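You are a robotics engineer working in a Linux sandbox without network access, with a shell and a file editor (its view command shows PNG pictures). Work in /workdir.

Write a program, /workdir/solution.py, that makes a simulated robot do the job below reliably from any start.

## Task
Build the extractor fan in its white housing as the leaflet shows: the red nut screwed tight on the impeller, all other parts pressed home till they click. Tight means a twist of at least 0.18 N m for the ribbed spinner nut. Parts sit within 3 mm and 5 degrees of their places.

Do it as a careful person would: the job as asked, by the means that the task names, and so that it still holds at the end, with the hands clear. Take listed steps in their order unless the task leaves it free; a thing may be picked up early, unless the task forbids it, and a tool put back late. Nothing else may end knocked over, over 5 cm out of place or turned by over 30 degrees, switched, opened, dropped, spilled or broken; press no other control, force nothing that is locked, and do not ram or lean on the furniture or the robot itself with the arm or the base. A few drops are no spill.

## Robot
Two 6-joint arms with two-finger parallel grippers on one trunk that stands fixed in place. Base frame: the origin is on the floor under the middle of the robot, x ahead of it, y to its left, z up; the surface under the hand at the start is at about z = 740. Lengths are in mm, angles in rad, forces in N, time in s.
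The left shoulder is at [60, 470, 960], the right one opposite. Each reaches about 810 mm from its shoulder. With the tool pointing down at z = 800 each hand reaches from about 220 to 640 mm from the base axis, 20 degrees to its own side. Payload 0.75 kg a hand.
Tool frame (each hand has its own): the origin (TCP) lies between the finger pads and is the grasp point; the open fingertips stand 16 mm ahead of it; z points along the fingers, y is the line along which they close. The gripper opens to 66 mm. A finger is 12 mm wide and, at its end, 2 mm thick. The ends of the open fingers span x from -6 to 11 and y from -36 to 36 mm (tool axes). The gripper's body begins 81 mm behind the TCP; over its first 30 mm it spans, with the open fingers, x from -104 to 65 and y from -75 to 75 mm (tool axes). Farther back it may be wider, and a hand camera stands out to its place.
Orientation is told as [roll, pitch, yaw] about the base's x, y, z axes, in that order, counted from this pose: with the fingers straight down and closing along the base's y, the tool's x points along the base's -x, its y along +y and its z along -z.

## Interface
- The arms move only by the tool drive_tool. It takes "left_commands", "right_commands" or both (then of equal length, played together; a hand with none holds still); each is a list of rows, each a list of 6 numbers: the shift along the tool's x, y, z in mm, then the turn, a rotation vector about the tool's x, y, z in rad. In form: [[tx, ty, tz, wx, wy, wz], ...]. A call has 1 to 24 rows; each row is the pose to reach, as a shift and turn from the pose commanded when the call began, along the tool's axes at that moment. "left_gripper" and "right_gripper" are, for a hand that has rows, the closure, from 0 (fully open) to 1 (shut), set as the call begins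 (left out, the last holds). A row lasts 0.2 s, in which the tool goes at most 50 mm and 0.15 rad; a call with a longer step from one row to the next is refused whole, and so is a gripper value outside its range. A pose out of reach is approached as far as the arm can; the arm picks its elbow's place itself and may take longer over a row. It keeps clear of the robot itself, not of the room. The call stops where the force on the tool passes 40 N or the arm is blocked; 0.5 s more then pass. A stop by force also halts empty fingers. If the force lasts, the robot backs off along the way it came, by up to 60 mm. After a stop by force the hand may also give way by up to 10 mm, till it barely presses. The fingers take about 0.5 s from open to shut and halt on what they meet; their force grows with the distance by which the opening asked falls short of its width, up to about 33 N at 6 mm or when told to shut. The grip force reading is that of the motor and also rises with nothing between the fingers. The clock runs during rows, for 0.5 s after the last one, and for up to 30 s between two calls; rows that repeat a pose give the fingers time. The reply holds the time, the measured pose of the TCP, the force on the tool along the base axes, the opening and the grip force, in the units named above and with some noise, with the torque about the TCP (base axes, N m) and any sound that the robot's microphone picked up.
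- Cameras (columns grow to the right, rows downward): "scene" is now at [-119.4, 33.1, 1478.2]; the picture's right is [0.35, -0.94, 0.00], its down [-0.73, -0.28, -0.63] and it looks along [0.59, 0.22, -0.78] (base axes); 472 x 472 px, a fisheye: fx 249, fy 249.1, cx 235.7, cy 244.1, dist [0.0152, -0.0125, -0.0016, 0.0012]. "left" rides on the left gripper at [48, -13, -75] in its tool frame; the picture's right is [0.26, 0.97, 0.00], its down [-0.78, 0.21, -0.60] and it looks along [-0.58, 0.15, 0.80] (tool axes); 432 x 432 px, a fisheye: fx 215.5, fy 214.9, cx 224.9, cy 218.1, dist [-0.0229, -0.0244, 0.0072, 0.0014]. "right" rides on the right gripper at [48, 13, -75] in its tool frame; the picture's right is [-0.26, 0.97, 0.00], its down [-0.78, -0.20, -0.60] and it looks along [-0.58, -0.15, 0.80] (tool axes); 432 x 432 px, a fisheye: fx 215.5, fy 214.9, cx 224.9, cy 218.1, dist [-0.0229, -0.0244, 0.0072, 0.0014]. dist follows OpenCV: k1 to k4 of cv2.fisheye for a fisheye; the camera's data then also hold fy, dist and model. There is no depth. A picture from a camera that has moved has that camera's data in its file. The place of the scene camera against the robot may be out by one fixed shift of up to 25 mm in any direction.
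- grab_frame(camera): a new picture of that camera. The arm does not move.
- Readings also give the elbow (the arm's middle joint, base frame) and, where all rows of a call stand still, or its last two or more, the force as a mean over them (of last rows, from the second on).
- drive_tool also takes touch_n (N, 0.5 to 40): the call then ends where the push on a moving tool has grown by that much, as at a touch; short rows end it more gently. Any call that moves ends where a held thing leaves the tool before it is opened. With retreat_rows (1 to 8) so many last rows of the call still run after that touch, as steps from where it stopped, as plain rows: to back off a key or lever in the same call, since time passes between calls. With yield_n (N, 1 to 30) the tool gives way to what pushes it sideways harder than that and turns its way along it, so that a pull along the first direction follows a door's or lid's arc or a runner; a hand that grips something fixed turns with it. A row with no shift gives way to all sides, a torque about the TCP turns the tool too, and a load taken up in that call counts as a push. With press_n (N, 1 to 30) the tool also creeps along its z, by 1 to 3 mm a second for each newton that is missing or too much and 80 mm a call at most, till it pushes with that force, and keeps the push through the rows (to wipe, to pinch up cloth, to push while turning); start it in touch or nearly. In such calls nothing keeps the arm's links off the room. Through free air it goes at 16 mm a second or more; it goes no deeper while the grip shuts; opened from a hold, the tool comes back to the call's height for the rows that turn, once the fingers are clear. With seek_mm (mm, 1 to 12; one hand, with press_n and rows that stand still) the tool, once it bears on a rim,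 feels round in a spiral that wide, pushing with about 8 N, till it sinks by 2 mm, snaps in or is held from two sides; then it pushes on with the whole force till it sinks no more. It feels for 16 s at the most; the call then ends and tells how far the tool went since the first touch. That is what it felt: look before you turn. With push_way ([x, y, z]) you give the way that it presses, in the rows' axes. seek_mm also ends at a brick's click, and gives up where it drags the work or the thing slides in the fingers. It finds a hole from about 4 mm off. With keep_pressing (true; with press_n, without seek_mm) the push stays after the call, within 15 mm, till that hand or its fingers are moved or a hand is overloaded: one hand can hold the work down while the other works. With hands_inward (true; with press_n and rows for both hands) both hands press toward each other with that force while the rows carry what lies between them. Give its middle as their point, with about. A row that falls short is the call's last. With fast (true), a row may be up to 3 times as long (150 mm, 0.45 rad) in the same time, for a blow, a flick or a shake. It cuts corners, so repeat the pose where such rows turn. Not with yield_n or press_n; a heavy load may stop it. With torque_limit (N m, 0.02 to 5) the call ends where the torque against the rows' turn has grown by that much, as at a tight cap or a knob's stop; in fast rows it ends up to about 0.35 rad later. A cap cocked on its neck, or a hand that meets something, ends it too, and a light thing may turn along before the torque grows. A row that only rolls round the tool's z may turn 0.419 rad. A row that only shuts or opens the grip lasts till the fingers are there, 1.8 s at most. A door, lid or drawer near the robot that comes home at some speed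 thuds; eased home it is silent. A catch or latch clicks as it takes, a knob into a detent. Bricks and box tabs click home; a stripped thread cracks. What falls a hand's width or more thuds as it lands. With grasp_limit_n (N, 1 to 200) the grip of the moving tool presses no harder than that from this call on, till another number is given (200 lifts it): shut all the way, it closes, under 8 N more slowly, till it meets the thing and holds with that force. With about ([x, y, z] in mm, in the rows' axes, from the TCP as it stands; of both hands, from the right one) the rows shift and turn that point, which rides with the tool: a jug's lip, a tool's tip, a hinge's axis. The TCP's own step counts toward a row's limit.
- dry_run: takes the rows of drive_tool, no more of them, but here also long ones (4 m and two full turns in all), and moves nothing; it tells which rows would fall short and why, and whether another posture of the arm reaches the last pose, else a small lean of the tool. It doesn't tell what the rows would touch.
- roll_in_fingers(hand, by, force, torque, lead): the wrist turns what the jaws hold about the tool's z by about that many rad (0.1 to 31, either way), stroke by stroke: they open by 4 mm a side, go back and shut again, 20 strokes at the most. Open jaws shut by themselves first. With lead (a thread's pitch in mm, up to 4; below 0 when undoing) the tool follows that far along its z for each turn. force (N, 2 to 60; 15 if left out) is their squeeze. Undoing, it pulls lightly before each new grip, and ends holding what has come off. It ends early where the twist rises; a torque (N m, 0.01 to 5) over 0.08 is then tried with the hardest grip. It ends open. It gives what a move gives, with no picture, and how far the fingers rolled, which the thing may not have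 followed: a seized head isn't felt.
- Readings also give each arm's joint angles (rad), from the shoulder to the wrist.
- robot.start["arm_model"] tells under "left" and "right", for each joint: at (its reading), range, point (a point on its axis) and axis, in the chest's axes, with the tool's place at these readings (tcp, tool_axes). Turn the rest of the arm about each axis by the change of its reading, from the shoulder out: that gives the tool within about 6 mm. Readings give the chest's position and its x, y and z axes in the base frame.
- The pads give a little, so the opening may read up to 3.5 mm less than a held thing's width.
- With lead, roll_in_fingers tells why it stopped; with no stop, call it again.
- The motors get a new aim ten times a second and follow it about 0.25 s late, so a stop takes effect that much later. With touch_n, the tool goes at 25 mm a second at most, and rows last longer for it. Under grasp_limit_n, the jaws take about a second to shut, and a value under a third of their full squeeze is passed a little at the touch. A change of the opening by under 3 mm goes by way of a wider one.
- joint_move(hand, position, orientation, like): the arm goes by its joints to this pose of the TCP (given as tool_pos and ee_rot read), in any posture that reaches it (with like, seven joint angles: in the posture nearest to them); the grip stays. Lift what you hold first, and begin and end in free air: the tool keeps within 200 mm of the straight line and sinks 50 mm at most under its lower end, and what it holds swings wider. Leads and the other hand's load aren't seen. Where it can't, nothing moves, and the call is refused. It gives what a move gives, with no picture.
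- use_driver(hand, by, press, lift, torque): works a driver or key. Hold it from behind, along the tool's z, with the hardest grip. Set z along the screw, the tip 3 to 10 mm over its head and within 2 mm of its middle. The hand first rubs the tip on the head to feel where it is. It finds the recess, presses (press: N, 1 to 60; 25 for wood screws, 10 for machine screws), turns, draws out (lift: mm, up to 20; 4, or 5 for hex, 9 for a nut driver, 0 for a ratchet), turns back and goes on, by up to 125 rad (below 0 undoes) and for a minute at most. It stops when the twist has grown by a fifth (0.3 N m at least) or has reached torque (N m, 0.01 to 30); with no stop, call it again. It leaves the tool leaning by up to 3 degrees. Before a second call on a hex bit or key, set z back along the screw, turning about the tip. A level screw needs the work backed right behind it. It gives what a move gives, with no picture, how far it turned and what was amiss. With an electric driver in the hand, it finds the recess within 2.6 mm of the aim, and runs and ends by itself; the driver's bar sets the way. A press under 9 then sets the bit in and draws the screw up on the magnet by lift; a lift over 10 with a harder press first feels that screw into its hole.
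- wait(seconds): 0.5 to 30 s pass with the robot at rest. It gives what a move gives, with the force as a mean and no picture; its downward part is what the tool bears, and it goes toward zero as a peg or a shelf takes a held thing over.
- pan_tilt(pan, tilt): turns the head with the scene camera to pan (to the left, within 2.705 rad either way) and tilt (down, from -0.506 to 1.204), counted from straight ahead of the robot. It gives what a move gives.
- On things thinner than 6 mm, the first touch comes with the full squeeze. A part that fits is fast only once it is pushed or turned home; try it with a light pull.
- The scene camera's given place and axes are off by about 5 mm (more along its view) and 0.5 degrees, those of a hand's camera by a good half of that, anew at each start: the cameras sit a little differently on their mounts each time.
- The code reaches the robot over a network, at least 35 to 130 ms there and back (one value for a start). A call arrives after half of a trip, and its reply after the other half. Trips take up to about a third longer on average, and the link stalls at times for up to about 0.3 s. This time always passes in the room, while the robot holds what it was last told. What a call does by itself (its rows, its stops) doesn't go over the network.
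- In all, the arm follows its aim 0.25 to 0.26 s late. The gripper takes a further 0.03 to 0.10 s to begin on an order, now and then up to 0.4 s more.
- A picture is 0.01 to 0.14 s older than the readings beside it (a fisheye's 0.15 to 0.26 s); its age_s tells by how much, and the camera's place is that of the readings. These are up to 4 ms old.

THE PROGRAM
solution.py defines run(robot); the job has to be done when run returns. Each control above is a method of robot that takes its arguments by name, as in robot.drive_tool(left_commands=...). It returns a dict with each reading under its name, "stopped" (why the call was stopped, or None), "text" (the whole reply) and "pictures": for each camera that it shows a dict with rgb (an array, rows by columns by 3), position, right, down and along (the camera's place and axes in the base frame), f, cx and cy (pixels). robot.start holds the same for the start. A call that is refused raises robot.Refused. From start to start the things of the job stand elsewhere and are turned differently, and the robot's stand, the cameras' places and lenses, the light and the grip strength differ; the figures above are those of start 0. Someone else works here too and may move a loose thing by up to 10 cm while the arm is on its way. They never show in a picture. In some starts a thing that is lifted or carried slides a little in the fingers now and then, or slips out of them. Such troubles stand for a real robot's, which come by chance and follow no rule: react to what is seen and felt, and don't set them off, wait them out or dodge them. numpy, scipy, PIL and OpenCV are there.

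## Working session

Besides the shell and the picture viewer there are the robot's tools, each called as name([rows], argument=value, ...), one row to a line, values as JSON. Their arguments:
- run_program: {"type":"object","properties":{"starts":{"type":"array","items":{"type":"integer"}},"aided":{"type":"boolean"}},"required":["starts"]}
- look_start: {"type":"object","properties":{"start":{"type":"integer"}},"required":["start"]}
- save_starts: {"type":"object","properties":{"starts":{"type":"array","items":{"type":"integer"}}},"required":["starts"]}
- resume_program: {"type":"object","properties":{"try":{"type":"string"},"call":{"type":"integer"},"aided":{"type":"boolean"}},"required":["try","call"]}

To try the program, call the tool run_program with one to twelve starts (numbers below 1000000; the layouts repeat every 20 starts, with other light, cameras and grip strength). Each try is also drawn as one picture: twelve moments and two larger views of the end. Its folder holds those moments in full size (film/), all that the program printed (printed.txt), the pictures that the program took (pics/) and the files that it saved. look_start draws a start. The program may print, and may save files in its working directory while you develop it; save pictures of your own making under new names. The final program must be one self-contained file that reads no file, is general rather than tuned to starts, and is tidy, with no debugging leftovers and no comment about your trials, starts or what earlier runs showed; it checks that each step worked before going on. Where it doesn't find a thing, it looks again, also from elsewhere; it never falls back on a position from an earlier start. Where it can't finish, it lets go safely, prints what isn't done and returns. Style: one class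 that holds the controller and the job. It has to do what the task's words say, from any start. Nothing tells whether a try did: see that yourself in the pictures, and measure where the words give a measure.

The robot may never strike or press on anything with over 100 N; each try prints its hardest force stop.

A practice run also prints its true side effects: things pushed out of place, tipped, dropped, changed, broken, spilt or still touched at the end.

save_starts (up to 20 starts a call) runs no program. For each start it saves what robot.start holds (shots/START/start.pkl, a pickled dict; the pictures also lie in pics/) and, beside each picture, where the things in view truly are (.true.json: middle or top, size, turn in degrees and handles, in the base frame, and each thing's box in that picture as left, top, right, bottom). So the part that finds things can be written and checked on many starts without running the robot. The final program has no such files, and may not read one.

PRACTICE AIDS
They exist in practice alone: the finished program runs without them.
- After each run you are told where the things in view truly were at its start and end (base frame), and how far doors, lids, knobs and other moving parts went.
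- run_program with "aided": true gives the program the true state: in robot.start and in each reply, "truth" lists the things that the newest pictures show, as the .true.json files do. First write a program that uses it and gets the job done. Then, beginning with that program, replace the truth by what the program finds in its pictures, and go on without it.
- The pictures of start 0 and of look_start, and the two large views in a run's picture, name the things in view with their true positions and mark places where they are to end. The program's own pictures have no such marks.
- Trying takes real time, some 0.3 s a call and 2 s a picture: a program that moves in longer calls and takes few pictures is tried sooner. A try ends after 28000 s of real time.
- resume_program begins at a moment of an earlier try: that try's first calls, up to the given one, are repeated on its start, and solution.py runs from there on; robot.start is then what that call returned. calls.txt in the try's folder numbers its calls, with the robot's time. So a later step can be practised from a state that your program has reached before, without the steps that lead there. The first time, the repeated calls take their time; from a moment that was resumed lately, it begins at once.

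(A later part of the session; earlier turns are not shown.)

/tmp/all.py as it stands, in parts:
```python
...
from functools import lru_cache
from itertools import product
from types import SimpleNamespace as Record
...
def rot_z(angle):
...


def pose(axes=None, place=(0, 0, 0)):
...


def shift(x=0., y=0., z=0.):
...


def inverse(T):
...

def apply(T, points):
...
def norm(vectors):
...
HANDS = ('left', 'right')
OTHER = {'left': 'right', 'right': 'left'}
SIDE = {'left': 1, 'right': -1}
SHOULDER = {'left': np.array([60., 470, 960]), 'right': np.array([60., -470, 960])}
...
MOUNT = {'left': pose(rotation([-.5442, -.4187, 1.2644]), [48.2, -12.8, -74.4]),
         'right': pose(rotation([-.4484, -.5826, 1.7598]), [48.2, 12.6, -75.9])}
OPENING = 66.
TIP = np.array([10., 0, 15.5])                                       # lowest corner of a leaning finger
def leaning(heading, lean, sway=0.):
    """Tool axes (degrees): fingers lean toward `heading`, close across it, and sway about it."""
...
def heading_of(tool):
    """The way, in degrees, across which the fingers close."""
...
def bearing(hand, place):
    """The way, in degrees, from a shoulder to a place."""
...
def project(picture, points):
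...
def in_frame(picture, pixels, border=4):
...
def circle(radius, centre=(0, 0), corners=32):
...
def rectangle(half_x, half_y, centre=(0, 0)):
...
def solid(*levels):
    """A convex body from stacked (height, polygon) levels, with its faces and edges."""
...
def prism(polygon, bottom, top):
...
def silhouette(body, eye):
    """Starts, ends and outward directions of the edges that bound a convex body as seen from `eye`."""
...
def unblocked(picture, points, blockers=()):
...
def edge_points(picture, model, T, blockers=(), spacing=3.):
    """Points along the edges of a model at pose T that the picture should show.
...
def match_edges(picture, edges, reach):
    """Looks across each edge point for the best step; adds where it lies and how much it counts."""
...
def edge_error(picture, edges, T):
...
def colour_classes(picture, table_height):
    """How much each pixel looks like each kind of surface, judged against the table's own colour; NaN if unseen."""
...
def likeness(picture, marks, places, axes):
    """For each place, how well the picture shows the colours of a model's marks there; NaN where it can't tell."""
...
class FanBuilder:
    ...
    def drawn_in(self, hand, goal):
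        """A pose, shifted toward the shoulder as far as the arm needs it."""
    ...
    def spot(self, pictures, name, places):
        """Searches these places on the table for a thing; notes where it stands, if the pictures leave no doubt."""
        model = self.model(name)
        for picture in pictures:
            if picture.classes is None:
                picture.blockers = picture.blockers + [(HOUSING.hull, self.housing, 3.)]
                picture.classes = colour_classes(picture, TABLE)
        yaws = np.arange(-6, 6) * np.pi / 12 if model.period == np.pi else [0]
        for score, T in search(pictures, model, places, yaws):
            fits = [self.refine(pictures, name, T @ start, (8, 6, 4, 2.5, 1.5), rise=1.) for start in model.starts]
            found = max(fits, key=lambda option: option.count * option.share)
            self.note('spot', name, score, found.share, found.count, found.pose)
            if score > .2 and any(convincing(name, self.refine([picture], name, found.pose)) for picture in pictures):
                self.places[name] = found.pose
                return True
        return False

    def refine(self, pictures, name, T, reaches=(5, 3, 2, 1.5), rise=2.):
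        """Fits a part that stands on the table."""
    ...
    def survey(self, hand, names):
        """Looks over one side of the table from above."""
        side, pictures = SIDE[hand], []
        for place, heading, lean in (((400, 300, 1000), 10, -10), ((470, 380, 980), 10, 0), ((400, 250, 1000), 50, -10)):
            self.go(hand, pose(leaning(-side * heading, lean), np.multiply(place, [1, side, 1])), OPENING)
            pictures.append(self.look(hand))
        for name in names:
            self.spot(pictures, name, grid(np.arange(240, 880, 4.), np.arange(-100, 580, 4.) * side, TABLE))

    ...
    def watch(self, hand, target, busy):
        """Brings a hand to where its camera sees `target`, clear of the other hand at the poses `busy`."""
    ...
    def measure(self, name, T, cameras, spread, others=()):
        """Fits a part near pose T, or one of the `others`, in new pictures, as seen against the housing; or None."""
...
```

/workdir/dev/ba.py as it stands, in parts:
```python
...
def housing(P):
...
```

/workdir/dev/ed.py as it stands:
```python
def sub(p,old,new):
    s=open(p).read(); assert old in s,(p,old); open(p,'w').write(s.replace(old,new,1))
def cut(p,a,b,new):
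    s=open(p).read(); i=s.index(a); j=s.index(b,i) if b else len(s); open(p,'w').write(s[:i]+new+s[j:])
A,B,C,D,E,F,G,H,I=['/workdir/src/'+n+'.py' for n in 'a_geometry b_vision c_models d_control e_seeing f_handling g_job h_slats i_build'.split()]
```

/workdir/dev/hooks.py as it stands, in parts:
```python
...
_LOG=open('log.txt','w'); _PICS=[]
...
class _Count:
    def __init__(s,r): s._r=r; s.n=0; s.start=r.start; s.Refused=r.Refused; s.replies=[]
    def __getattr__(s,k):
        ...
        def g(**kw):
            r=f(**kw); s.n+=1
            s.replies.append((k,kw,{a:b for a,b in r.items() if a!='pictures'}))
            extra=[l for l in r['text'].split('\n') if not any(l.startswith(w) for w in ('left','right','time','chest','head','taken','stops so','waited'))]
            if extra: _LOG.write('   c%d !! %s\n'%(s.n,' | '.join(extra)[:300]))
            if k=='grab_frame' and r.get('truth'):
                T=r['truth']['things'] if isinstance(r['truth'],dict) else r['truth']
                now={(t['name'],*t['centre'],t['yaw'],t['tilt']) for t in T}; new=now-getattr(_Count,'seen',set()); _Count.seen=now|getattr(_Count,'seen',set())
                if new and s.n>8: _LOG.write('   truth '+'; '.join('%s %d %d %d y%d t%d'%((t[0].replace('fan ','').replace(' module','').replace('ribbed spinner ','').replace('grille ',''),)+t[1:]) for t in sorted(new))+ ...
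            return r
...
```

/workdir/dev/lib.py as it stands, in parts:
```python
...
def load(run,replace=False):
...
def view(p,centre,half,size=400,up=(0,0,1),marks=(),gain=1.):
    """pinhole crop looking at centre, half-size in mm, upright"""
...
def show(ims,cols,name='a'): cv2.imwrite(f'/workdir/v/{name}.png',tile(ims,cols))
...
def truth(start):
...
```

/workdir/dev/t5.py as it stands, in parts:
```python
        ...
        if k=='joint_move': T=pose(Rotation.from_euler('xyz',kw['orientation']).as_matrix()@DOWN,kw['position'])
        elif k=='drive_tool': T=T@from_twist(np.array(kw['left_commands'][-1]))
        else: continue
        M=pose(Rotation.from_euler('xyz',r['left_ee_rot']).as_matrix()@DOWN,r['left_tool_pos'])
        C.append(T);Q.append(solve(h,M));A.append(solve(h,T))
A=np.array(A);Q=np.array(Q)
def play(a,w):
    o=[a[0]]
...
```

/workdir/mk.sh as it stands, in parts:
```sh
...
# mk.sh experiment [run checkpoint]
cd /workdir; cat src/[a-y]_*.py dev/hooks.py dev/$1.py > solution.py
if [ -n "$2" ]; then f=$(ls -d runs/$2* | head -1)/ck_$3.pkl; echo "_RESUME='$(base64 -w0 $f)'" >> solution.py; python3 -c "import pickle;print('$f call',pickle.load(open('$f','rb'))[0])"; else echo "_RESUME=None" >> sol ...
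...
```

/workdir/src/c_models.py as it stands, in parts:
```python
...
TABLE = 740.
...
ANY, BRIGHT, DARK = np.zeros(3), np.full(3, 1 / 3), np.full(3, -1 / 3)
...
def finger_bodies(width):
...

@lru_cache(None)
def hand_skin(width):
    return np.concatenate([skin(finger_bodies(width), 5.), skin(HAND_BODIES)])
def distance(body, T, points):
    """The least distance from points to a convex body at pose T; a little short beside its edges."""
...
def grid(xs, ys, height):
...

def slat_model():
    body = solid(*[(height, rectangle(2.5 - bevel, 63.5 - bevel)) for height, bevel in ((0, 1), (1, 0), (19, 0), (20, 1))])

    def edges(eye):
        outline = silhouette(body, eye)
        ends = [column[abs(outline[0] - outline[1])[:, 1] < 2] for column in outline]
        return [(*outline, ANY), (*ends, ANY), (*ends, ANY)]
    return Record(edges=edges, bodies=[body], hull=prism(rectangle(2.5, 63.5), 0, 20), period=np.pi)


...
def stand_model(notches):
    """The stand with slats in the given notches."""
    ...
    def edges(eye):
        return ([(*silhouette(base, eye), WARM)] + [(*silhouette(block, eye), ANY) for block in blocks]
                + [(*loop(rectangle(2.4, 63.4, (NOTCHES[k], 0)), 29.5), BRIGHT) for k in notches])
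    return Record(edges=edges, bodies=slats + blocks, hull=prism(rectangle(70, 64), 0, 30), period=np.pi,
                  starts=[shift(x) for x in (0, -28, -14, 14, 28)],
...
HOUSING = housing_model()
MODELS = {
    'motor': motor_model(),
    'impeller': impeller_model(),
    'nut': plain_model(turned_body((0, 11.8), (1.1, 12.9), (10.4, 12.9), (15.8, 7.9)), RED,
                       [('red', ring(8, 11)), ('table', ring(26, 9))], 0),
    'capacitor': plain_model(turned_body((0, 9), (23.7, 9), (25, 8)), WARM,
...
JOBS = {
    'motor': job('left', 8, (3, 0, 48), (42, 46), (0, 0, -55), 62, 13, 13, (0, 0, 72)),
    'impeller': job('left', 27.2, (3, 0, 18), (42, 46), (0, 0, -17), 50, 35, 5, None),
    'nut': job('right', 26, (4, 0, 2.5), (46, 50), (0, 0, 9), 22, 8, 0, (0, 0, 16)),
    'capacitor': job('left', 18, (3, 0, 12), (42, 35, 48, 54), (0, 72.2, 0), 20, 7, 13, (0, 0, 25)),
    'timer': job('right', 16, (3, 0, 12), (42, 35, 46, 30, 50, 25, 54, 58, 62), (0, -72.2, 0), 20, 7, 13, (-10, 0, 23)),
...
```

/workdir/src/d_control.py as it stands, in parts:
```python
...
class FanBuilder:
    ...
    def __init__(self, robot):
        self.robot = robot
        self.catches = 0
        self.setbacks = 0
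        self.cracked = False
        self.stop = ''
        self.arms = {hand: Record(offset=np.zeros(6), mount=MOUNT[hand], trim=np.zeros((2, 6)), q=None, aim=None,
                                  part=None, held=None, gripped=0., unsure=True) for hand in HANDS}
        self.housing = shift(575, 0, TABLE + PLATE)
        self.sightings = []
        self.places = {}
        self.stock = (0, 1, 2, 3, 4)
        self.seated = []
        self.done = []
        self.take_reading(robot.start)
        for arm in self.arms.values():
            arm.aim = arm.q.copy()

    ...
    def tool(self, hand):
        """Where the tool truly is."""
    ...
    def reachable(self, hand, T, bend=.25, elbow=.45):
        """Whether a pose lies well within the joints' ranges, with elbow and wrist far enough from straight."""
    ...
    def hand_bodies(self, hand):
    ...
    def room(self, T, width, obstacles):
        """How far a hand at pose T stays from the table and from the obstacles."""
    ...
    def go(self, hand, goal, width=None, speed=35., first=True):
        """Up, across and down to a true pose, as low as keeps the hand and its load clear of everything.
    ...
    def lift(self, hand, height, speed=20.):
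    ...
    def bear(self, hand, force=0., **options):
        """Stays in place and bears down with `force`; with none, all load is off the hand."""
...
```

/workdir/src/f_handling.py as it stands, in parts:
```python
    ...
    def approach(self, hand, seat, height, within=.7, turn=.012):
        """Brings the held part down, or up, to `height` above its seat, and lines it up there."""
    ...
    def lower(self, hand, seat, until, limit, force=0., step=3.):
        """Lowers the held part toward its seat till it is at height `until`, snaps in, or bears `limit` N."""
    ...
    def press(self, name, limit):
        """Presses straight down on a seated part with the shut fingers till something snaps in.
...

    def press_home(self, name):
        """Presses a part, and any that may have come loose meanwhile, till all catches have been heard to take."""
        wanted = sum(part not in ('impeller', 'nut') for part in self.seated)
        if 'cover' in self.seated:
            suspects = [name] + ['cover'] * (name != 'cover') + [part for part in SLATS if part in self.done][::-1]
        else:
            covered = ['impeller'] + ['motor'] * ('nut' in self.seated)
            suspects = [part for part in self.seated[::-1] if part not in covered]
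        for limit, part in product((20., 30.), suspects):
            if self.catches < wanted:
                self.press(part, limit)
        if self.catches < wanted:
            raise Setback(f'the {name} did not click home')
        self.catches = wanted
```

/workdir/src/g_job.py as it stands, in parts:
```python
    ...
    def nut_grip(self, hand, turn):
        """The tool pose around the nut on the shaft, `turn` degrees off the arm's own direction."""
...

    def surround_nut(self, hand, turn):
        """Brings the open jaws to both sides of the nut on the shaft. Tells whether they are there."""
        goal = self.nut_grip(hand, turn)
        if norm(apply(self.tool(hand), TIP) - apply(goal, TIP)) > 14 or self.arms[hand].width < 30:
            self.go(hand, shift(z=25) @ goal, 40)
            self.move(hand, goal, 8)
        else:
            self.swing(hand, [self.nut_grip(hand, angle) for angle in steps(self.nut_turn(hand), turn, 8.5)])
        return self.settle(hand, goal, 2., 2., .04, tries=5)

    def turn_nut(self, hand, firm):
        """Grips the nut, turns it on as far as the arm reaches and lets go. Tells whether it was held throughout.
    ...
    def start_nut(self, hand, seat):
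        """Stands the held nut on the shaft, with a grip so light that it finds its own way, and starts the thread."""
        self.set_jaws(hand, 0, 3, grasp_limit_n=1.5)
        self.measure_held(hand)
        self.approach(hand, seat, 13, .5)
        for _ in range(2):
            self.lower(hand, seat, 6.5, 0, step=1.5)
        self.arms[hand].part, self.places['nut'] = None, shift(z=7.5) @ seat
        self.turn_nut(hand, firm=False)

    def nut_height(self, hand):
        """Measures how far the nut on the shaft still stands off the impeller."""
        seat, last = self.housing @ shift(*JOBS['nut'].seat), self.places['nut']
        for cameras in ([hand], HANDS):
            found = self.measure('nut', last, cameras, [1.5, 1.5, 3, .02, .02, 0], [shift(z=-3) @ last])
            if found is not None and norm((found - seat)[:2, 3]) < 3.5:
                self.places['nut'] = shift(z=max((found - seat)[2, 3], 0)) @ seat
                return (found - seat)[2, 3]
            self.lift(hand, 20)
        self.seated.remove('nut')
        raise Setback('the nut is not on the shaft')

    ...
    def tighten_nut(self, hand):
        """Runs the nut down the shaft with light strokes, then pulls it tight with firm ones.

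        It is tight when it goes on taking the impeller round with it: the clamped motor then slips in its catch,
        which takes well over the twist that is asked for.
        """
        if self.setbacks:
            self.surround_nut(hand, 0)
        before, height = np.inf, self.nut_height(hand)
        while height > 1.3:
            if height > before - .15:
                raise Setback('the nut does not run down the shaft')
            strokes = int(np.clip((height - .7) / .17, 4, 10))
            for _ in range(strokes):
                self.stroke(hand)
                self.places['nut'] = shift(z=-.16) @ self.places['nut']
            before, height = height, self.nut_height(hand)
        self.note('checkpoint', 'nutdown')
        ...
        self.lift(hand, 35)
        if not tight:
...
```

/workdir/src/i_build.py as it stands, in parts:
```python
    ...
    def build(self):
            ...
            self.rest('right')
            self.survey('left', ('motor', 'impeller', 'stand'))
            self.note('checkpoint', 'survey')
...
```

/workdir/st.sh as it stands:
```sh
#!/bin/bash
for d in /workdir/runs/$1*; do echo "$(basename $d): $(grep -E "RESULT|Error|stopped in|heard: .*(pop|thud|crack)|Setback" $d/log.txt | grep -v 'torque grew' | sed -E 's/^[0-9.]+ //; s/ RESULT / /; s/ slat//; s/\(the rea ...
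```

```bash
cd /workdir/dev && cat > t32.py <<'EOF'
from lib import *
for run in ('043','040','039'):
    P,d=load(run); b=d['b']
    print(run,'left',b.tool('left')[:3,3],heading_of(b.tool('left')))
    for turn in (32,0,-15,-20,-25,-32):
        b.places['nut']=b.housing@shift(0,0,16.5)
        T=b.nut_grip('right',turn); print(turn, round(b.room(T,24,b.hand_bodies('left')),1),end=' | ')
    print()
    last=None
    for i,(k,kw,r) in enumerate(d['replies']):
        if 'left_tool_pos' in r and (last is None or norm(np.array(r['left_tool_pos'])-last)>1): last=np.array(r['left_tool_pos']); print(i,last,end='; ')
    print()
EOF
python3 t32.py | cut -c1-600; ls ../runs/043*/film | head -20
```

```text
043 left [538.    84.33 896.4 ] -58.29695035027365
32 57.2 | 0 27.0 | -15 12.6 | -20 9.4 | -25 2.8 | -32 -1.6 | 
0 [510.1  62.7 885.9]; 22 [510.   62.5 886.9]; 24 [512.4  65.5 886.7]; 26 [517.2  71.2 886.1]; 28 [521.8  76.6 886.3]; 32 [510.9  64.  886.3]; 41 [510.5  63.4 887. ]; 44 [526.1  81.2 887. ]; 48 [511.3  64.  886.4]; 56 [510.9  63.5 887.3]; 63 [525.9  80.9 887.4]; 67 [511.3  63.9 887.2]; 75 [510.7  63.2 887.7]; 83 [525.9  80.7 887.7]; 
040 left [398.79 330.08 976.75] -19.886254215407604
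32 89.0 | 0 89.0 | -15 89.0 | -20 89.0 | -25 89.0 | -32 89.0 | 
0 [510.1  62.7 886. ]; 5 [523.7  78.4 886. ]; 7 [511.2  63.7 886.5]; 14 [523.4  78.4 886.6]; 16 [527.2  80.9 975.4]; 17 [397.2 338.  980.3]; 18 [396.6 338.  975.9]; 20 [396.  337.6 975.1]; 32 [395.8 337.4 974.1]; 84 [395.8 337.3 973.1]; 
039 left [522.01  65.14 898.15] -59.998008049215606
32 50.2 | 0 17.1 | -15 1.8 | -20 1.4 | -25 2.5 | -32 -7.1 | 
0 [510.1  62.7 886. ]; 4 [509.5  62.2 886.7]; 14 [509.1  61.5 887.3]; 24 [509.5  62.1 888. ]; 28 [510.   63.4 887.6]; 35 [510.1  63.1 888.6]; 60 [510.1  62.3 889.2]; 
00_265s.png
01_279s.png
02_279s.png
03_294s.png
04_294s.png
05_310s.png
06_310s.png
07_327s.png
08_327s.png
09_345s.png
10_345s.png
11_346s.png
```

View /workdir/runs/043_start14/film.png

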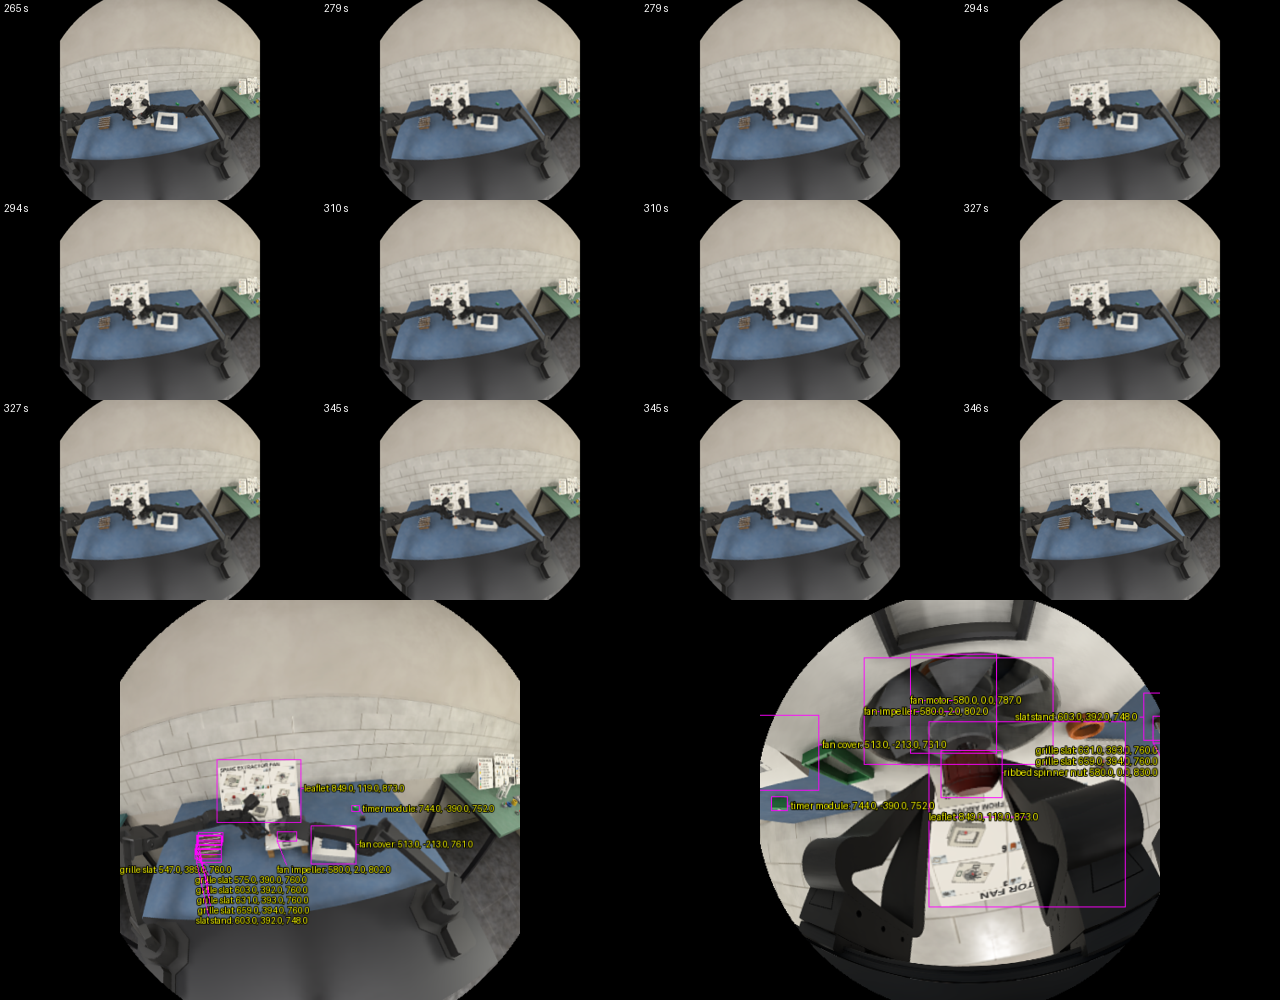

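```bash
cd /workdir && cp -r src bak/src_043 && cd dev && cat > x.py <<'EOF'
from ed import *
sub(G,"""        self.arms[hand].part, self.places['nut'] = None, shift(z=7.5) @ seat
        self.turn_nut(hand, firm=False)
""","""        self.arms[hand].part, self.places['nut'] = None, shift(z=7.5) @ seat
        self.watch_nut(hand)
        self.turn_nut(hand, firm=False)
""")
sub(G,"""    def surround_nut(self""",'''    def watch_nut(self, hand):
        """Brings the other hand to where it sees the nut and is out of the way of the strokes."""
        self.watch(OTHER[hand], self.places['nut'][:3, 3],
                   [shift(z=z) @ self.nut_grip(hand, turn) for turn in (-36, -18, 0, 32) for z in (0, 25)])

    def surround_nut(self''')
cut(G,"        for cameras in ([hand], HANDS):","        self.seated.remove('nut')","""        for _ in range(2):
            found = self.measure('nut', last, HANDS, [1.5, 1.5, 3, .02, .02, 0], [shift(z=-3) @ last])
            if found is not None and norm((found - seat)[:2, 3]) < 3.5:
                self.places['nut'] = shift(z=max((found - seat)[2, 3], 0)) @ seat
                return (found - seat)[2, 3]
            self.lift(hand, 20)
""")
sub(G,"""        if self.setbacks:
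            self.surround_nut(hand, 0)
""","""        if self.setbacks:
            self.watch_nut(hand)
            self.surround_nut(hand, 0)
""")
sub(F,"""    def press_home(self, name):""",'''    def press_hub(self, limit):
        """Presses the motor home by the impeller's hub, since a push on the nut does not work its catch."""
        hand, seat = JOBS['nut'].hand, shift(z=-1.5) @ self.housing
        axes = leaning(bearing(hand, seat[:3, 3]), 46)
        goal = pose(axes, seat[:3, 3] - axes @ TIP)
        self.go(hand, shift(z=45) @ goal, 40)
        self.arms[hand].held = inverse(goal) @ seat
        self.approach(hand, seat, 5, within=1.)
        self.bear(hand, 0., width=0, grasp_limit_n=2)
        self.lower(hand, seat, -6, limit, step=2.)
        self.bear(hand, width=40)
        self.lift(hand, 45)

    def press_home(self, name):''')
cut(F,"        else:\n            covered","        if self.catches < wanted:\n            raise","""        else:
            suspects = [part for part in self.seated[::-1] if part not in ('impeller', 'nut')]
        for limit, part in product((20., 30.), suspects):
            if self.catches < wanted and part == 'motor' and 'impeller' in self.seated:
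                self.press_hub(limit / 2)
            elif self.catches < wanted:
                self.press(part, limit)
""")
sub(C,"(0, 0, 9), 22, 8, 0, (0, 0, 16)),","(0, 0, 9), 22, 8, 0, None),")
sub('hooks.py',"""            extra=[l""","""            if k=='drive_tool':
                for h in HANDS:
                    if h+'_commands' not in kw and norm(np.array(r[h+'_tool_pos'])-s.last[h+'_tool_pos'])>4: _LOG.write('   c%d !! BUMP %s %s\\n'%(s.n,h,np.array(r[h+'_tool_pos'])-s.last[h+'_tool_pos']))
            if 'left_tool_pos' in r: s.last=r
            extra=[l""")
sub('hooks.py',"s.replies=[]","s.replies=[]; s.last=r.start")
EOF
python3 x.py; cd ..; sed -i 's/RESULT|Error|/RESULT|Error|BUMP|/' st.sh
cd dev; cat > t33.py <<'EOF'
# idle-hand bumps in earlier runs
import pickle,glob,numpy as np
for d in sorted(glob.glob('/workdir/runs/03[5-7]*')):
    try: R=pickle.load(open(d+'/dump.pkl','rb'))['replies']
    except Exception as e: print(d,e); continue
    last=None; out=[]
    for i,(k,kw,r) in enumerate(R):
        if k=='drive_tool' and last:
            for h in ('left','right'):
                m=np.linalg.norm(np.array(r[h+'_tool_pos'])-last[h+'_tool_pos'])
                if h+'_commands' not in kw and m>3: out.append('%d%s%.0f'%(i+1,h[0],m))
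        if 'left_tool_pos' in r: last=r
    print(d[14:],' '.join(out[:14]),len(out))
EOF
python3 t33.py; cat t20.py
```

```text
035_start10 446r4 498r4 2
035_start11  0
035_start17 148l3 1
035_start19  0
035_start2 273r4 1
035_start4  0
035_start8 148l4 1
035_start9 149l4 1
036_start8 146l3 1
037_start1  0
037_start12 238l20 240l19 243l18 245l18 251l18 253l18 258l18 260l18 263l18 265l18 270l19 276l19 279l19 281l19 229
037_start13  0
037_start14 228l20 230l19 233l20 235l20 238l19 240l19 243l18 245l19 248l19 250l20 253l19 259l19 262l20 264l20 95
037_start3 171l3 1
037_start5 98l3 1
037_start6 167l3 1
037_start7 96l4 1
from lib import *
import time
for run in sorted(glob.glob('/workdir/runs/035_*')):
    r=os.path.basename(run); P,d=load(r,True); b=d['b']; b.note=lambda *a:None; b.places={}; b.stock=(0,1,2,3,4); s=int(r.split('start')[1]); T=truth(s); T['stand']=T['slat2']; o=[]; t=time.time()
    for idx,names,side in (((18,19,20),('cover','nut','capacitor','timer','switch'),-1),((21,22,23),('motor','impeller','stand'),1)):
        for n in names:
            ok=b.spot([P[i] for i in idx],n,grid(np.arange(240, 880, 4.), np.arange(-100, 580, 4.) * side, TABLE))
            o.append(n[:3]+(' ---' if not ok else ' ?' if n not in T else ' %.0f/%.0f'%(norm((b.places[n]-T[n])[:2,3]),np.degrees(wrap(yaw_of(b.places[n])-yaw_of(T[n]),np.pi))*(MODELS[n].period==np.pi))))
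    print(r,' '.join(o),'%.1fs'%(time.time()-t))
```

```bash
cd /workdir/dev && cat > t34.py <<'EOF'
from lib import *
ims=[]
for r in ('037_start13','037_start1','037_start3','037_start5','037_start6','035_start2','035_start9','035_start19'):
    P,d=load(r+'/../'+r,True) if 0 else load(r,True); b=d['b']; s=int(r.split('start')[1]); T=truth(s)['motor']; o=[]
    for i in (21,22,23):
        p=P[i]; p.blockers=p.blockers+[(HOUSING.hull,b.housing,3.)]; p.classes=colour_classes(p,TABLE)
        o.append([round(float(likeness(p,[m],T[None,:3,3],np.eye(3))[0]),2) for m in MODELS['motor'].marks])
        if len(ims)<12: ims.append(view(p,T[:3,3]+[0,0,25],60,250,marks=[(apply(T,m[1]),c) for m,c in zip(MODELS['motor'].marks,((0,255,0),(0,0,255),(255,0,0)))]))
    print(r,o)
show(ims,6)
EOF
python3 t34.py
```

```text
037_start13 [[nan, nan, 1.0], [nan, nan, 1.0], [nan, nan, nan]]
037_start1 [[1.0, 0.53, 1.0], [nan, nan, nan], [1.0, 0.34, 1.0]]
037_start3 [[1.0, 0.34, 1.0], [0.98, 0.35, 0.99], [1.0, nan, 1.0]]
037_start5 [[nan, nan, nan], [1.0, 0.41, nan], [1.0, 0.2, nan]]
037_start6 [[1.0, 0.32, 0.95], [nan, nan, nan], [nan, nan, nan]]
035_start2 [[1.0, 0.47, 1.0], [nan, nan, nan], [1.0, 0.33, 1.0]]
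035_start9 [[nan, nan, nan], [1.0, 0.48, 1.0], [1.0, 0.41, 0.88]]
035_start19 [[nan, nan, 1.0], [0.99, 0.35, 0.9], [1.0, 0.23, 1.0]]
```

View /workdir/v/a.png

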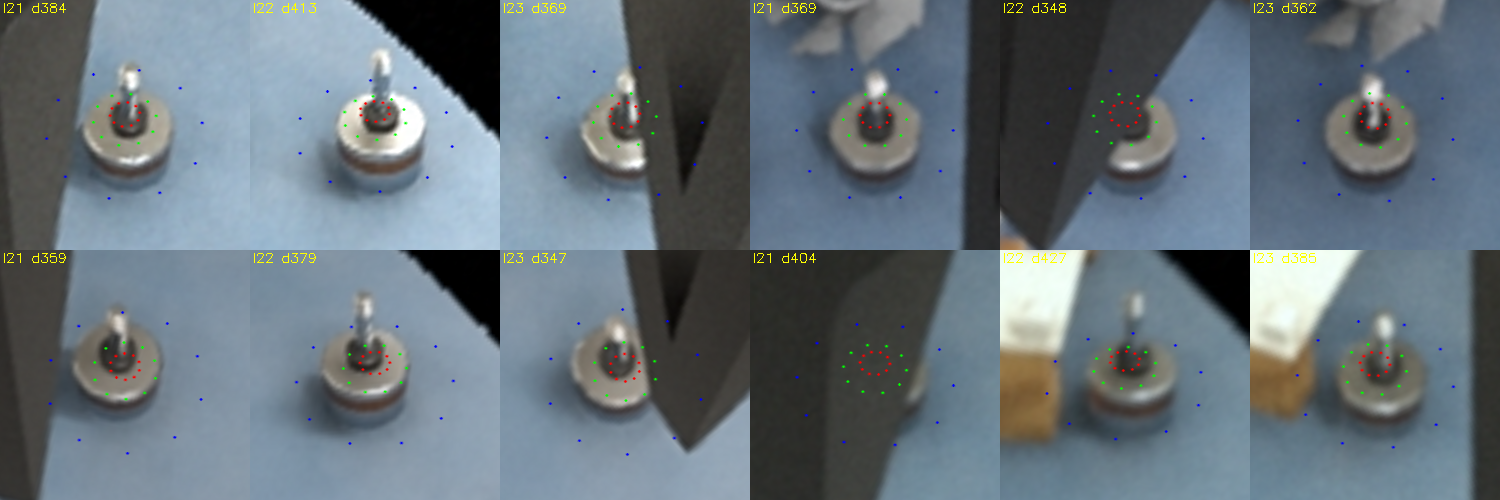

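```bash
cd /workdir/dev && cat > t35.py <<'EOF'
from lib import *
A={}
for s in range(20):
    for n,T in truth(s).items(): A.setdefault(n,[]).append(T[:2,3])
for n,v in A.items(): v=np.array(v); print(n,len(v),v.min(0),v.max(0))
P,d=load('037_start13',True); b=d['b']; p0=P[21]
G=grid(np.arange(340,861,20.),np.arange(60,541,20.),TABLE+15)
def cover(place,heading,lean,width):
    T=pose(leaning(-heading,lean),place)
    if not b.reachable('left',T): return None
    p=Record(**vars(p0)); p.pose=T@MOUNT['left']; p.blockers=[(body,T,1.5) for body in finger_bodies(width)]+[(HOUSING.hull,b.housing,3.)]
    ok=np.ones(len(G),bool)
    for o in ((25,0),(-25,0),(0,25),(0,-25)):
        X=G+[*o,0]; ok&=in_frame(p,project(p,X))&unblocked(p,X)
    return ok&(norm(G-p.pose[:3,3])<480)
free=np.array([distance(HOUSING.hull,b.housing,g[None])>40 for g in G])&(norm(G[:,:2]-SHOULDER['left'][:2])<760)
old=[cover(*a,66) for a in (((400,300,1000),10,-10),((470,380,980),10,0),((400,250,1000),50,-10))]
print('old',[(sum(old)[free]>=k).mean().round(2) for k in (1,2)])
for width in (66,0):
    C={}
    for x,y,z,h,l in product((350,400,450,500),(150,225,300,375),(980,1020),(-20,10,40,70),(-10,0,10,20)):
        c=cover((x,y,z),h,l,width)
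        if c is not None: C[(x,y,z,h,l)]=c
    keys=list(C); M=np.array([C[k][free] for k in keys]).astype(int)
    ch=[]; 
    val=lambda n:np.array([0,1,1.5,1.6,1.6,1.6,1.6,1.6])[n].mean(-1)
    for k in range(4):
        ch.append(val(M[ch].sum(0)+M).argmax())
        for it in range(3):
            for j in range(len(ch)): ch[j]=val(M[ch[:j]+ch[j+1:]].sum(0)+M).argmax()
        print(width,[keys[i] for i in ch],[(M[ch].sum(0)>=k).mean().round(2) for k in (1,2)])
EOF
python3 t35.py
```

```text
motor 20 [371.  56.] [539. 224.]
impeller 20 [549. 170.] [662. 243.]
nut 20 [ 376. -440.] [ 606. -245.]
capacitor 18 [ 433. -436.] [ 672. -290.]
timer 20 [ 498. -439.] [ 757. -268.]
switch 19 [ 603. -441.] [ 775. -268.]
cover 20 [ 451. -256.] [ 588. -204.]
slat0 20 [397. 305.] [565. 393.]
slat1 20 [425. 315.] [593. 390.]
slat2 20 [453. 325.] [620. 392.]
slat3 20 [481. 327.] [648. 399.]
slat4 20 [509. 326.] [675. 414.]
old [0.87, 0.55]
66 [(500, 300, 1020, 40, 0)] [0.75, 0.0]
66 [(500, 375, 1020, 70, 10), (500, 225, 1020, 10, -10)] [0.97, 0.44]
66 [(500, 300, 980, -20, -10), (500, 225, 1020, 10, -10), (500, 300, 1020, 40, 10)] [0.97, 0.84]
66 [(500, 375, 980, 10, -10), (500, 225, 980, 10, -10), (500, 300, 1020, 40, 10), (500, 375, 1020, 70, 10)] [1.0, 0.95]
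0 [(500, 375, 1020, 70, 20)] [0.65, 0.0]
0 [(500, 375, 1020, 70, 20), (450, 300, 1020, -20, 20)] [0.9, 0.34]
0 [(500, 300, 1020, 70, 20), (450, 300, 1020, -20, 20), (500, 375, 1020, 70, 10)] [0.98, 0.64]
0 [(500, 300, 1020, 70, 20), (450, 300, 1020, -20, 20), (500, 375, 1020, 70, 20), (500, 375, 980, 70, -10)] [0.99, 0.87]
```

```bash
cd /workdir && grep -l "near stand" runs/03[5-7]*/log.txt; for r in 037_start1 037_start7; do grep -E "near stand|picture" runs/$r/log.txt | grep -B1 "near stand" | cut -d' ' -f3- | head -14 | tr '\n' ';' | cut -c1-900; echo; done
```

```text
runs/035_start10/log.txt
runs/035_start2/log.txt
runs/035_start9/log.txt
runs/037_start12/log.txt
runs/037_start14/log.txt
```

```bash
cd /workdir && ./st.sh 037; for r in 037_start12 037_start14 035_start2; do grep -E "near stand|picture" runs/$r/log.txt | grep -B1 "near stand" | cut -d' ' -f3- | cut -c1-34| head -14 | tr '\n' ';' | cut -c1-900; echo; done; cat runs/037_start14/solution.py | tail -22 | cut -c1-200
```

```text
037_start1: c120 motor 1;c183 impeller 1;c202 Setback the nut was not found;c296 Setback the nut is not on the shaft;c326 Setback the nut was not found;c344 Setback the nut was not found;c362 Setback the nut was not found;
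037_start12: c117 motor 1;c177 impeller 1; c238 !! heard: pop; c315 !! stopped in row 11 (right hand): the held thing left the tool; c327 !! stopped in row 5 (right hand): the held thing left the tool; c342 !! stopped in row 13 (right hand): the held thing left the tool; c350 !! stopped in row 4 (right hand): the held thing left the tool; c578 !! stopped in row 5 (right hand): the held thing left the tool; c631 !! heard: pop; c721 !! heard: snap | stopped in row 13 (right hand): the held thing left the tool; c729 !! heard: pop; c737 !! heard: pop; c1191 !! heard: pop; c1212 !! heard: pop;c1260 nut 1;c1389 capacitor 2;c1430 timer 3;c1470 switch 4;c1505 cover 5;c1604 Setback the first could not be picked up;c1703 Setback the first could not be picked up;c1802 Setback the first could not be picked up;c1898 Setback the first could not be picked up;c2000 Setback the first could not be picked up;
037_start13: c98 Setback the motor was not found;c116 Setback the motor was not found;c134 Setback the motor was not found;c152 Setback the motor was not found;c170 Setback the motor was not found;
037_start14: c119 motor 1;c170 impeller 1; c228 !! heard: pop; c475 !! heard: pop; c536 !! heard: pop; c586 !! stopped in row 2 (right hand): the held thing left the tool; c587 !! stopped in row 1 (right hand): the held thing left the tool;c614 nut 1;c726 capacitor 2;c768 timer 3;c807 switch 4;c848 cover 5;c962 Setback the first could not be picked up;c1065 Setback the first could not be picked up;c1163 Setback the first could not be picked up;c1274 Setback the first could not be picked up;c1369 Setback the first could not be picked up;
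037_start3: c120 motor 1;c169 impeller 1;c219 Setback the nut is not on the shaft;c249 Setback the nut was not found;c267 Setback the nut was not found;c285 Setback the nut was not found;c303 Setback the nut was not found;
037_start5: c125 motor 1;c177 impeller 1;c235 Setback the nut is not on the shaft;c267 Setback the nut was not found;c285 Setback the nut was not found;c303 Setback the nut was not found;c321 Setback the nut was not found;
037_start6: c118 motor 1;c165 impeller 1;c217 Setback the nut is not on the shaft;c248 Setback the nut was not found;c266 Setback the nut was not found;c284 Setback the nut was not found;c302 Setback the nut was not found;
037_start7: c121 motor 1;c174 impeller 1;c216 Setback the nut is not on the shaft;c246 Setback the nut was not found;c264 Setback the nut was not found;c282 Setback the nut was not found;c300 Setback the nut was not found;
picture 122 left;near stand 0.59 283 0.19 T[535.3 3;picture 123 left;near stand 0.58 263 0.33 T[535.3 3;picture 124 left;near stand 0.32 102 0.64 T[535.2 3;--;picture 127 left;near stand 0.63 304 0.02 T[535.5 3;picture 128 left;near stand 0.59 273 0.84 T[535.5 3;picture 129 left;near stand 0.37 128 0.65 T[535.5 3;--;

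picture 86 left;near stand 0.78 393 0.12 T[610.8 3;picture 87 left;near stand 0.68 336 1.37 T[610.6 3;picture 88 left;near stand 0.55 196 1.23 T[610.6 3;picture 89 left;near stand 0.72 380 0.00 T[610.9 3;picture 90 left;near stand 0.65 315 0.95 T[610.7 3;picture 91 left;near stand 0.53 162 1.21 T[610.7 3;picture 92 left;near stand 0.52 282 0.05 T[611.7 3;

picture 47 left;near stand 0.86 404 T[598.6 358.3 ;picture 48 left;near stand 0.69 629 T[598.4 358.1 ;

def _dump(b):
    pics=[{k:(v.astype(np.uint8) if k=='rgb' else None if k=='classes' else v) for k,v in vars(p).items() if not k.startswith('_')} for p in _PICS]
    _pickle.dump(dict(pics=pics,replies=b.robot.replies,state=_state(b)),open('dump.pkl','wb'))
def run(robot):
    b=FanBuilder(_Count(robot))
    if _RESUME:
        _Count.seen={(t['name'],*t['centre'],t['yaw'],t['tilt']) for t in robot.start.get('truth') or []}
        b.robot.n,st=_pickle.loads(_b64.b64decode(_RESUME)); st.pop("sounds",0); b.__dict__.update(st); b.take_reading(robot.start)
    try: experiment(b)
    except Exception: _LOG.write(' '.join('%s:%d'%(f.name,f.lineno) for f in _tb.extract_tb(_sys.exc_info()[2]))+' Error '+repr(_sys.exc_info()[1])+'\n'); print(_tb.format_exc()[-120:])
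    _LOG.flush(); _dump(b)
def _nut(b,h='right'):
    T={t['name']:t for t in b.robot.grab_frame(camera=h).get('truth') or []}
    g=lambda n:T[n]['yaw'] if n in T else float('nan')
    n,m,i=g('ribbed spinner nut'),g('fan motor'),g('fan impeller')
    return 'n%.0f m%.0f i%.0f D%.0f z%s'%(n,m,i,(n-m+180)%360-180,T.get('ribbed spinner nut',{}).get('foot_top_z',[0])[0])
def experiment(b):
    if not _RESUME: return b.build()
    try: b.fit_all()
    except Setback as e: print('Stopped',e)
    b.withdraw()
_RESUME=None
```

```bash
cd /workdir/dev && cat > t36.py <<'EOF'
from lib import *
P,d=load('037_start12'); b=d['b']; ims=[]
for i in (122,123,124):
    p=P[i]; T=P[i+1].places['stand']; m=stand_model((0,1,2,3,4))
    im=cv2.resize(p.rgb[...,::-1].astype(np.uint8),None,fx=1.5,fy=1.5,interpolation=cv2.INTER_CUBIC).copy()
    e=match_edges(p,edge_points(p,m,T),1.5); err=edge_error(p,e,T); ok=(abs(err)<1.2)&(e.weight>0)
    for px,o in zip(e.pixels,ok): cv2.circle(im,tuple(int(v*1.5*16+4) for v in px),14,(0,255,0) if o else (0,0,255),-1,cv2.LINE_AA,4)
    ims.append(im)
show(ims,3)
EOF
python3 t36.py
```

```text
Traceback (most recent call last):
  File "/workdir/dev/t36.py", line 4, in <module>
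    p=P[i]; T=P[i+1].places['stand']; m=stand_model((0,1,2,3,4))
              ~~~~~~~~~~~~~^^^^^^^^^
KeyError: 'stand'
```

View /workdir/v/a.png

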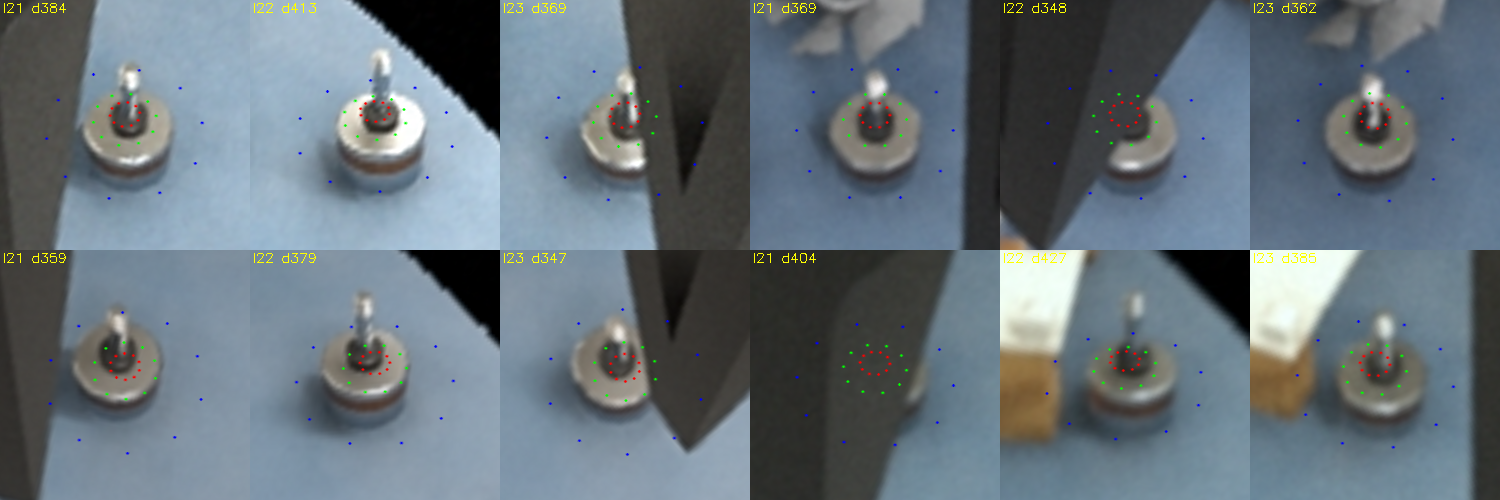

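```bash
cd /workdir/dev && sed -i "s/P\[i+1\].places/P[124].places/" t36.py && python3 t36.py
```

```text
(no output)
```

View /workdir/v/a.png

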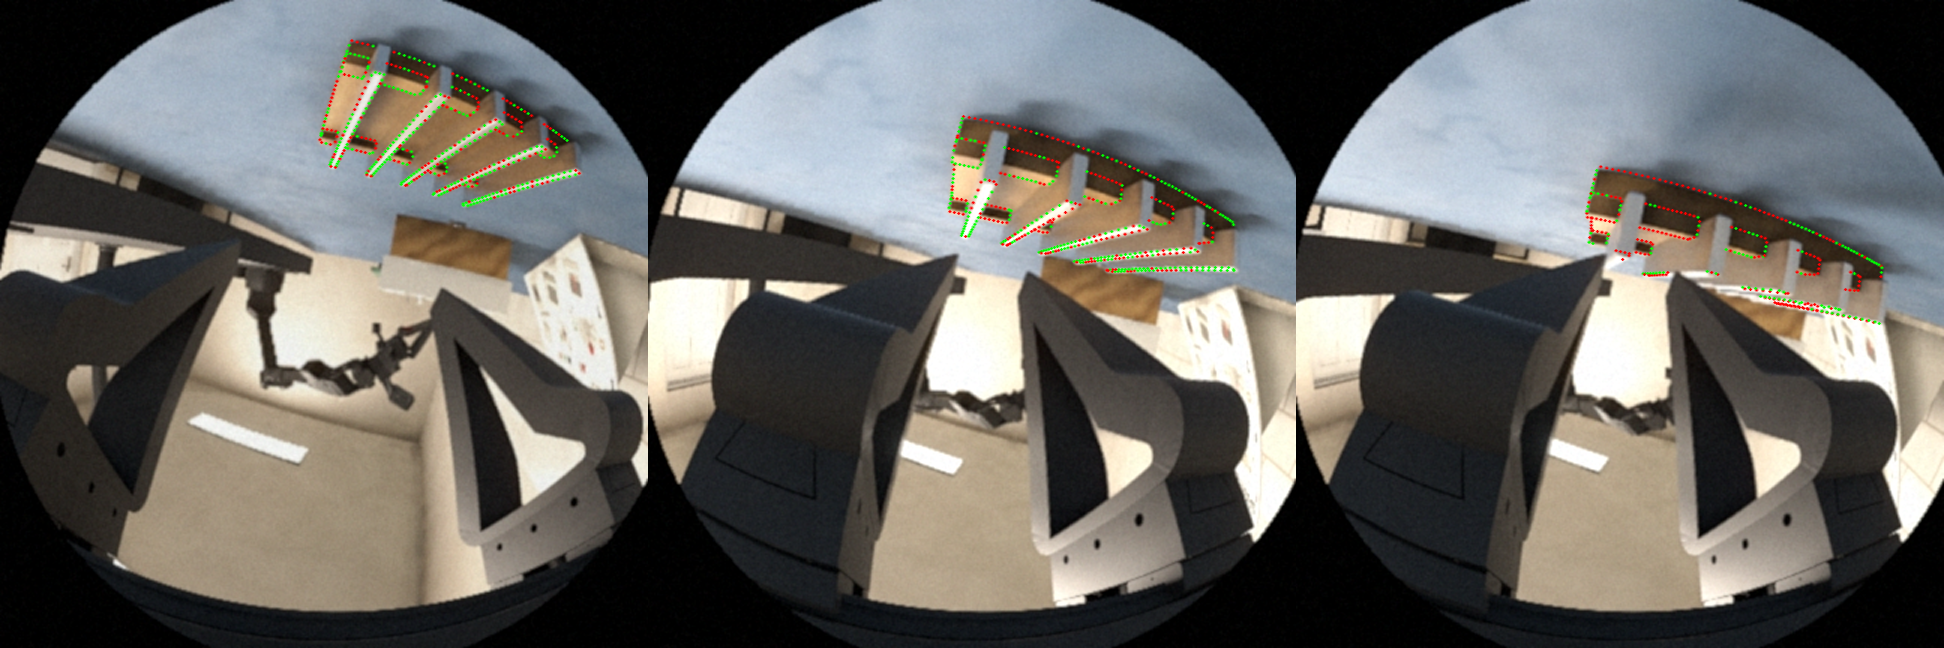

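```bash
cd /workdir/dev && cat > x.py <<'EOF'
from ed import *
cut(C,"def slat_model():","@lru_cache(None)\ndef stand_model",'''def end_edges(slat, eye):
    """The short edges in the outline of a slat that lies along y."""
    outline = silhouette(slat, eye)
    return (*(column[abs(outline[0] - outline[1])[:, 1] < 2] for column in outline), ANY)


def slat_model():
    body = solid(*[(height, rectangle(2.5 - bevel, 63.5 - bevel)) for height, bevel in ((0, 1), (1, 0), (19, 0), (20, 1))])

    def edges(eye):
        return [(*silhouette(body, eye), ANY)] + [end_edges(body, eye)] * 2
    return Record(edges=edges, bodies=[body], hull=prism(rectangle(2.5, 63.5), 0, 20), period=np.pi)


''')
sub(C,"29.5), BRIGHT) for k in notches])","29.5), BRIGHT) for k in notches]\n                + [end_edges(slat, eye) for slat in slats] * 2)")
sub(E,"""            self.go(hand, pose(leaning(-side * heading, lean), np.multiply(place, [1, side, 1])), OPENING)""",
"""            goal = pose(leaning(-side * (heading + turn), lean), [500 - inward, side * (y - inward), z])
            self.go(hand, self.drawn_in(hand, goal), OPENING)""")
cut(E,'        """Looks over one side',"            goal = pose(leaning(-side * (heading + turn)",'''        """Looks over one side of the table from above, each time from other places."""
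        side, pictures = SIDE[hand], []
        inward, turn = next(self.arms[hand].surveys)
        for y, z, heading, lean in ((375, 980, 10, -10), (225, 980, 10, -10), (300, 1020, 40, 10), (375, 1020, 70, 10)):
''')
sub(D,"part=None, held=None, gripped=0., unsure=True) for hand in HANDS}","part=None, held=None, gripped=0., unsure=True,\n                                  surveys=cycle(((0, 0), (120, -15), (60, 15)))) for hand in HANDS}")
sub(A,"import product","import cycle, product")
sub(E,"""        yaws = np.arange(-6, 6)""","""        for T in self.places.values():
            places = places[norm(places[:, :2] - T[:2, 3]) > 25]
        yaws = np.arange(-6, 6)""")
sub(E,"score > .2 and","score > .12 and")
sub(I,"('motor', 'impeller', 'stand'))","('stand', 'impeller', 'motor'))")
EOF
python3 x.py; cat > t37.py <<'EOF'
from lib import *
rng=np.random.default_rng(0)
for run,idx in (('037_start12',(122,123,124)),('037_start12',(127,128,129)),('037_start14',(86,87,88)),('037_start14',(92,93,94))):
    P,d=load(run); b=d['b']; b.stock=(0,1,2,3,4); T=P[idx[-1]].places['stand']; b.places={}
    for i in idx:
        f=b.refine([P[i]],'stand',T)
        wrong=[]
        for k in range(25):
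            a=rng.uniform(0,6.3); r=rng.uniform(15,100)
            W=shift(r*np.cos(a),r*np.sin(a))@T@pose(rot_z(rng.normal(0,.1)))
            g=b.refine([P[i]],'stand',W); wrong.append(g.share*(norm((g.pose-W)[:3,3])<4))
        print(run,i,'%.2f %d'%(f.share,f.count),(inverse(T)@f.pose)[:3,3],'wrong',np.sort(wrong)[-4:])
EOF
python3 t37.py; python3 t20.py
```

```text
037_start12 122 0.59 369 [-0.03  0.71  0.06] wrong [0.25 0.27 0.3  0.33]
037_start12 123 0.51 334 [0.04 1.32 0.71] wrong [0.22 0.25 0.28 0.38]
037_start12 124 0.53 253 [0.13 1.88 1.13] wrong [0.24 0.26 0.31 0.37]
037_start12 127 0.58 365 [ 0.1   0.5  -0.09] wrong [0.16 0.16 0.16 0.17]
037_start12 128 0.51 331 [-0.06  1.39  0.8 ] wrong [0.23 0.26 0.28 0.28]
037_start12 129 0.48 241 [-0.32  1.48  0.83] wrong [0.22 0.25 0.27 0.43]
037_start14 86 0.78 509 [ 0.16  0.64 -0.07] wrong [0.27 0.34 0.41 0.46]
037_start14 87 0.65 455 [0.03 0.27 0.22] wrong [0.23 0.29 0.3  0.33]
037_start14 88 0.57 313 [0.35 0.43 0.29] wrong [0.22 0.24 0.27 0.43]
035_start10 cov 2/-0 nut 4/-0 cap --- tim 4/-3 swi 3/1 mot 2/-0 imp 2/0 sta 1/-0 11.1s
035_start11 cov 4/0 nut 2/-0 cap 5/0 tim 7/-3 swi 6/2 mot 1/0 imp 2/0 sta 1/0 10.7s
035_start17 cov 7/1 nut 6/-0 cap 8/-0 tim 8/4 swi 8/2 mot 4/-0 imp 7/0 sta 7/1 10.0s
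035_start19 cov 3/-1 nut 6/0 cap 7/-0 tim 6/1 swi 7/2 mot 6/-0 imp 6/0 sta 4/-0 10.4s
035_start2 cov 6/0 nut 5/-0 cap --- tim 6/1 swi 7/6 mot 3/-0 imp 4/0 sta 7/1 9.3s
035_start4 cov 3/-0 nut 4/-0 cap 4/-0 tim 5/-2 swi 5/-3 mot 3/-0 imp 4/0 sta 4/-0 9.6s
035_start8 cov 5/0 nut 4/0 cap 4/0 tim 6/-2 swi 9/7 mot 7/-0 imp 7/0 sta 6/-0 10.0s
035_start9 cov 9/0 nut 7/-0 cap 9/0 tim 10/-1 swi 11/0 mot 3/-0 imp 4/-0 sta 7/0 9.0sTraceback (most recent call last):
  File "/workdir/dev/t37.py", line 4, in <module>
    P,d=load(run); b=d['b']; b.stock=(0,1,2,3,4); T=P[idx[-1]].places['stand']; b.places={}
                                                    ~~~~~~~~~~~~~~~~~^^^^^^^^^
KeyError: 'stand'
```

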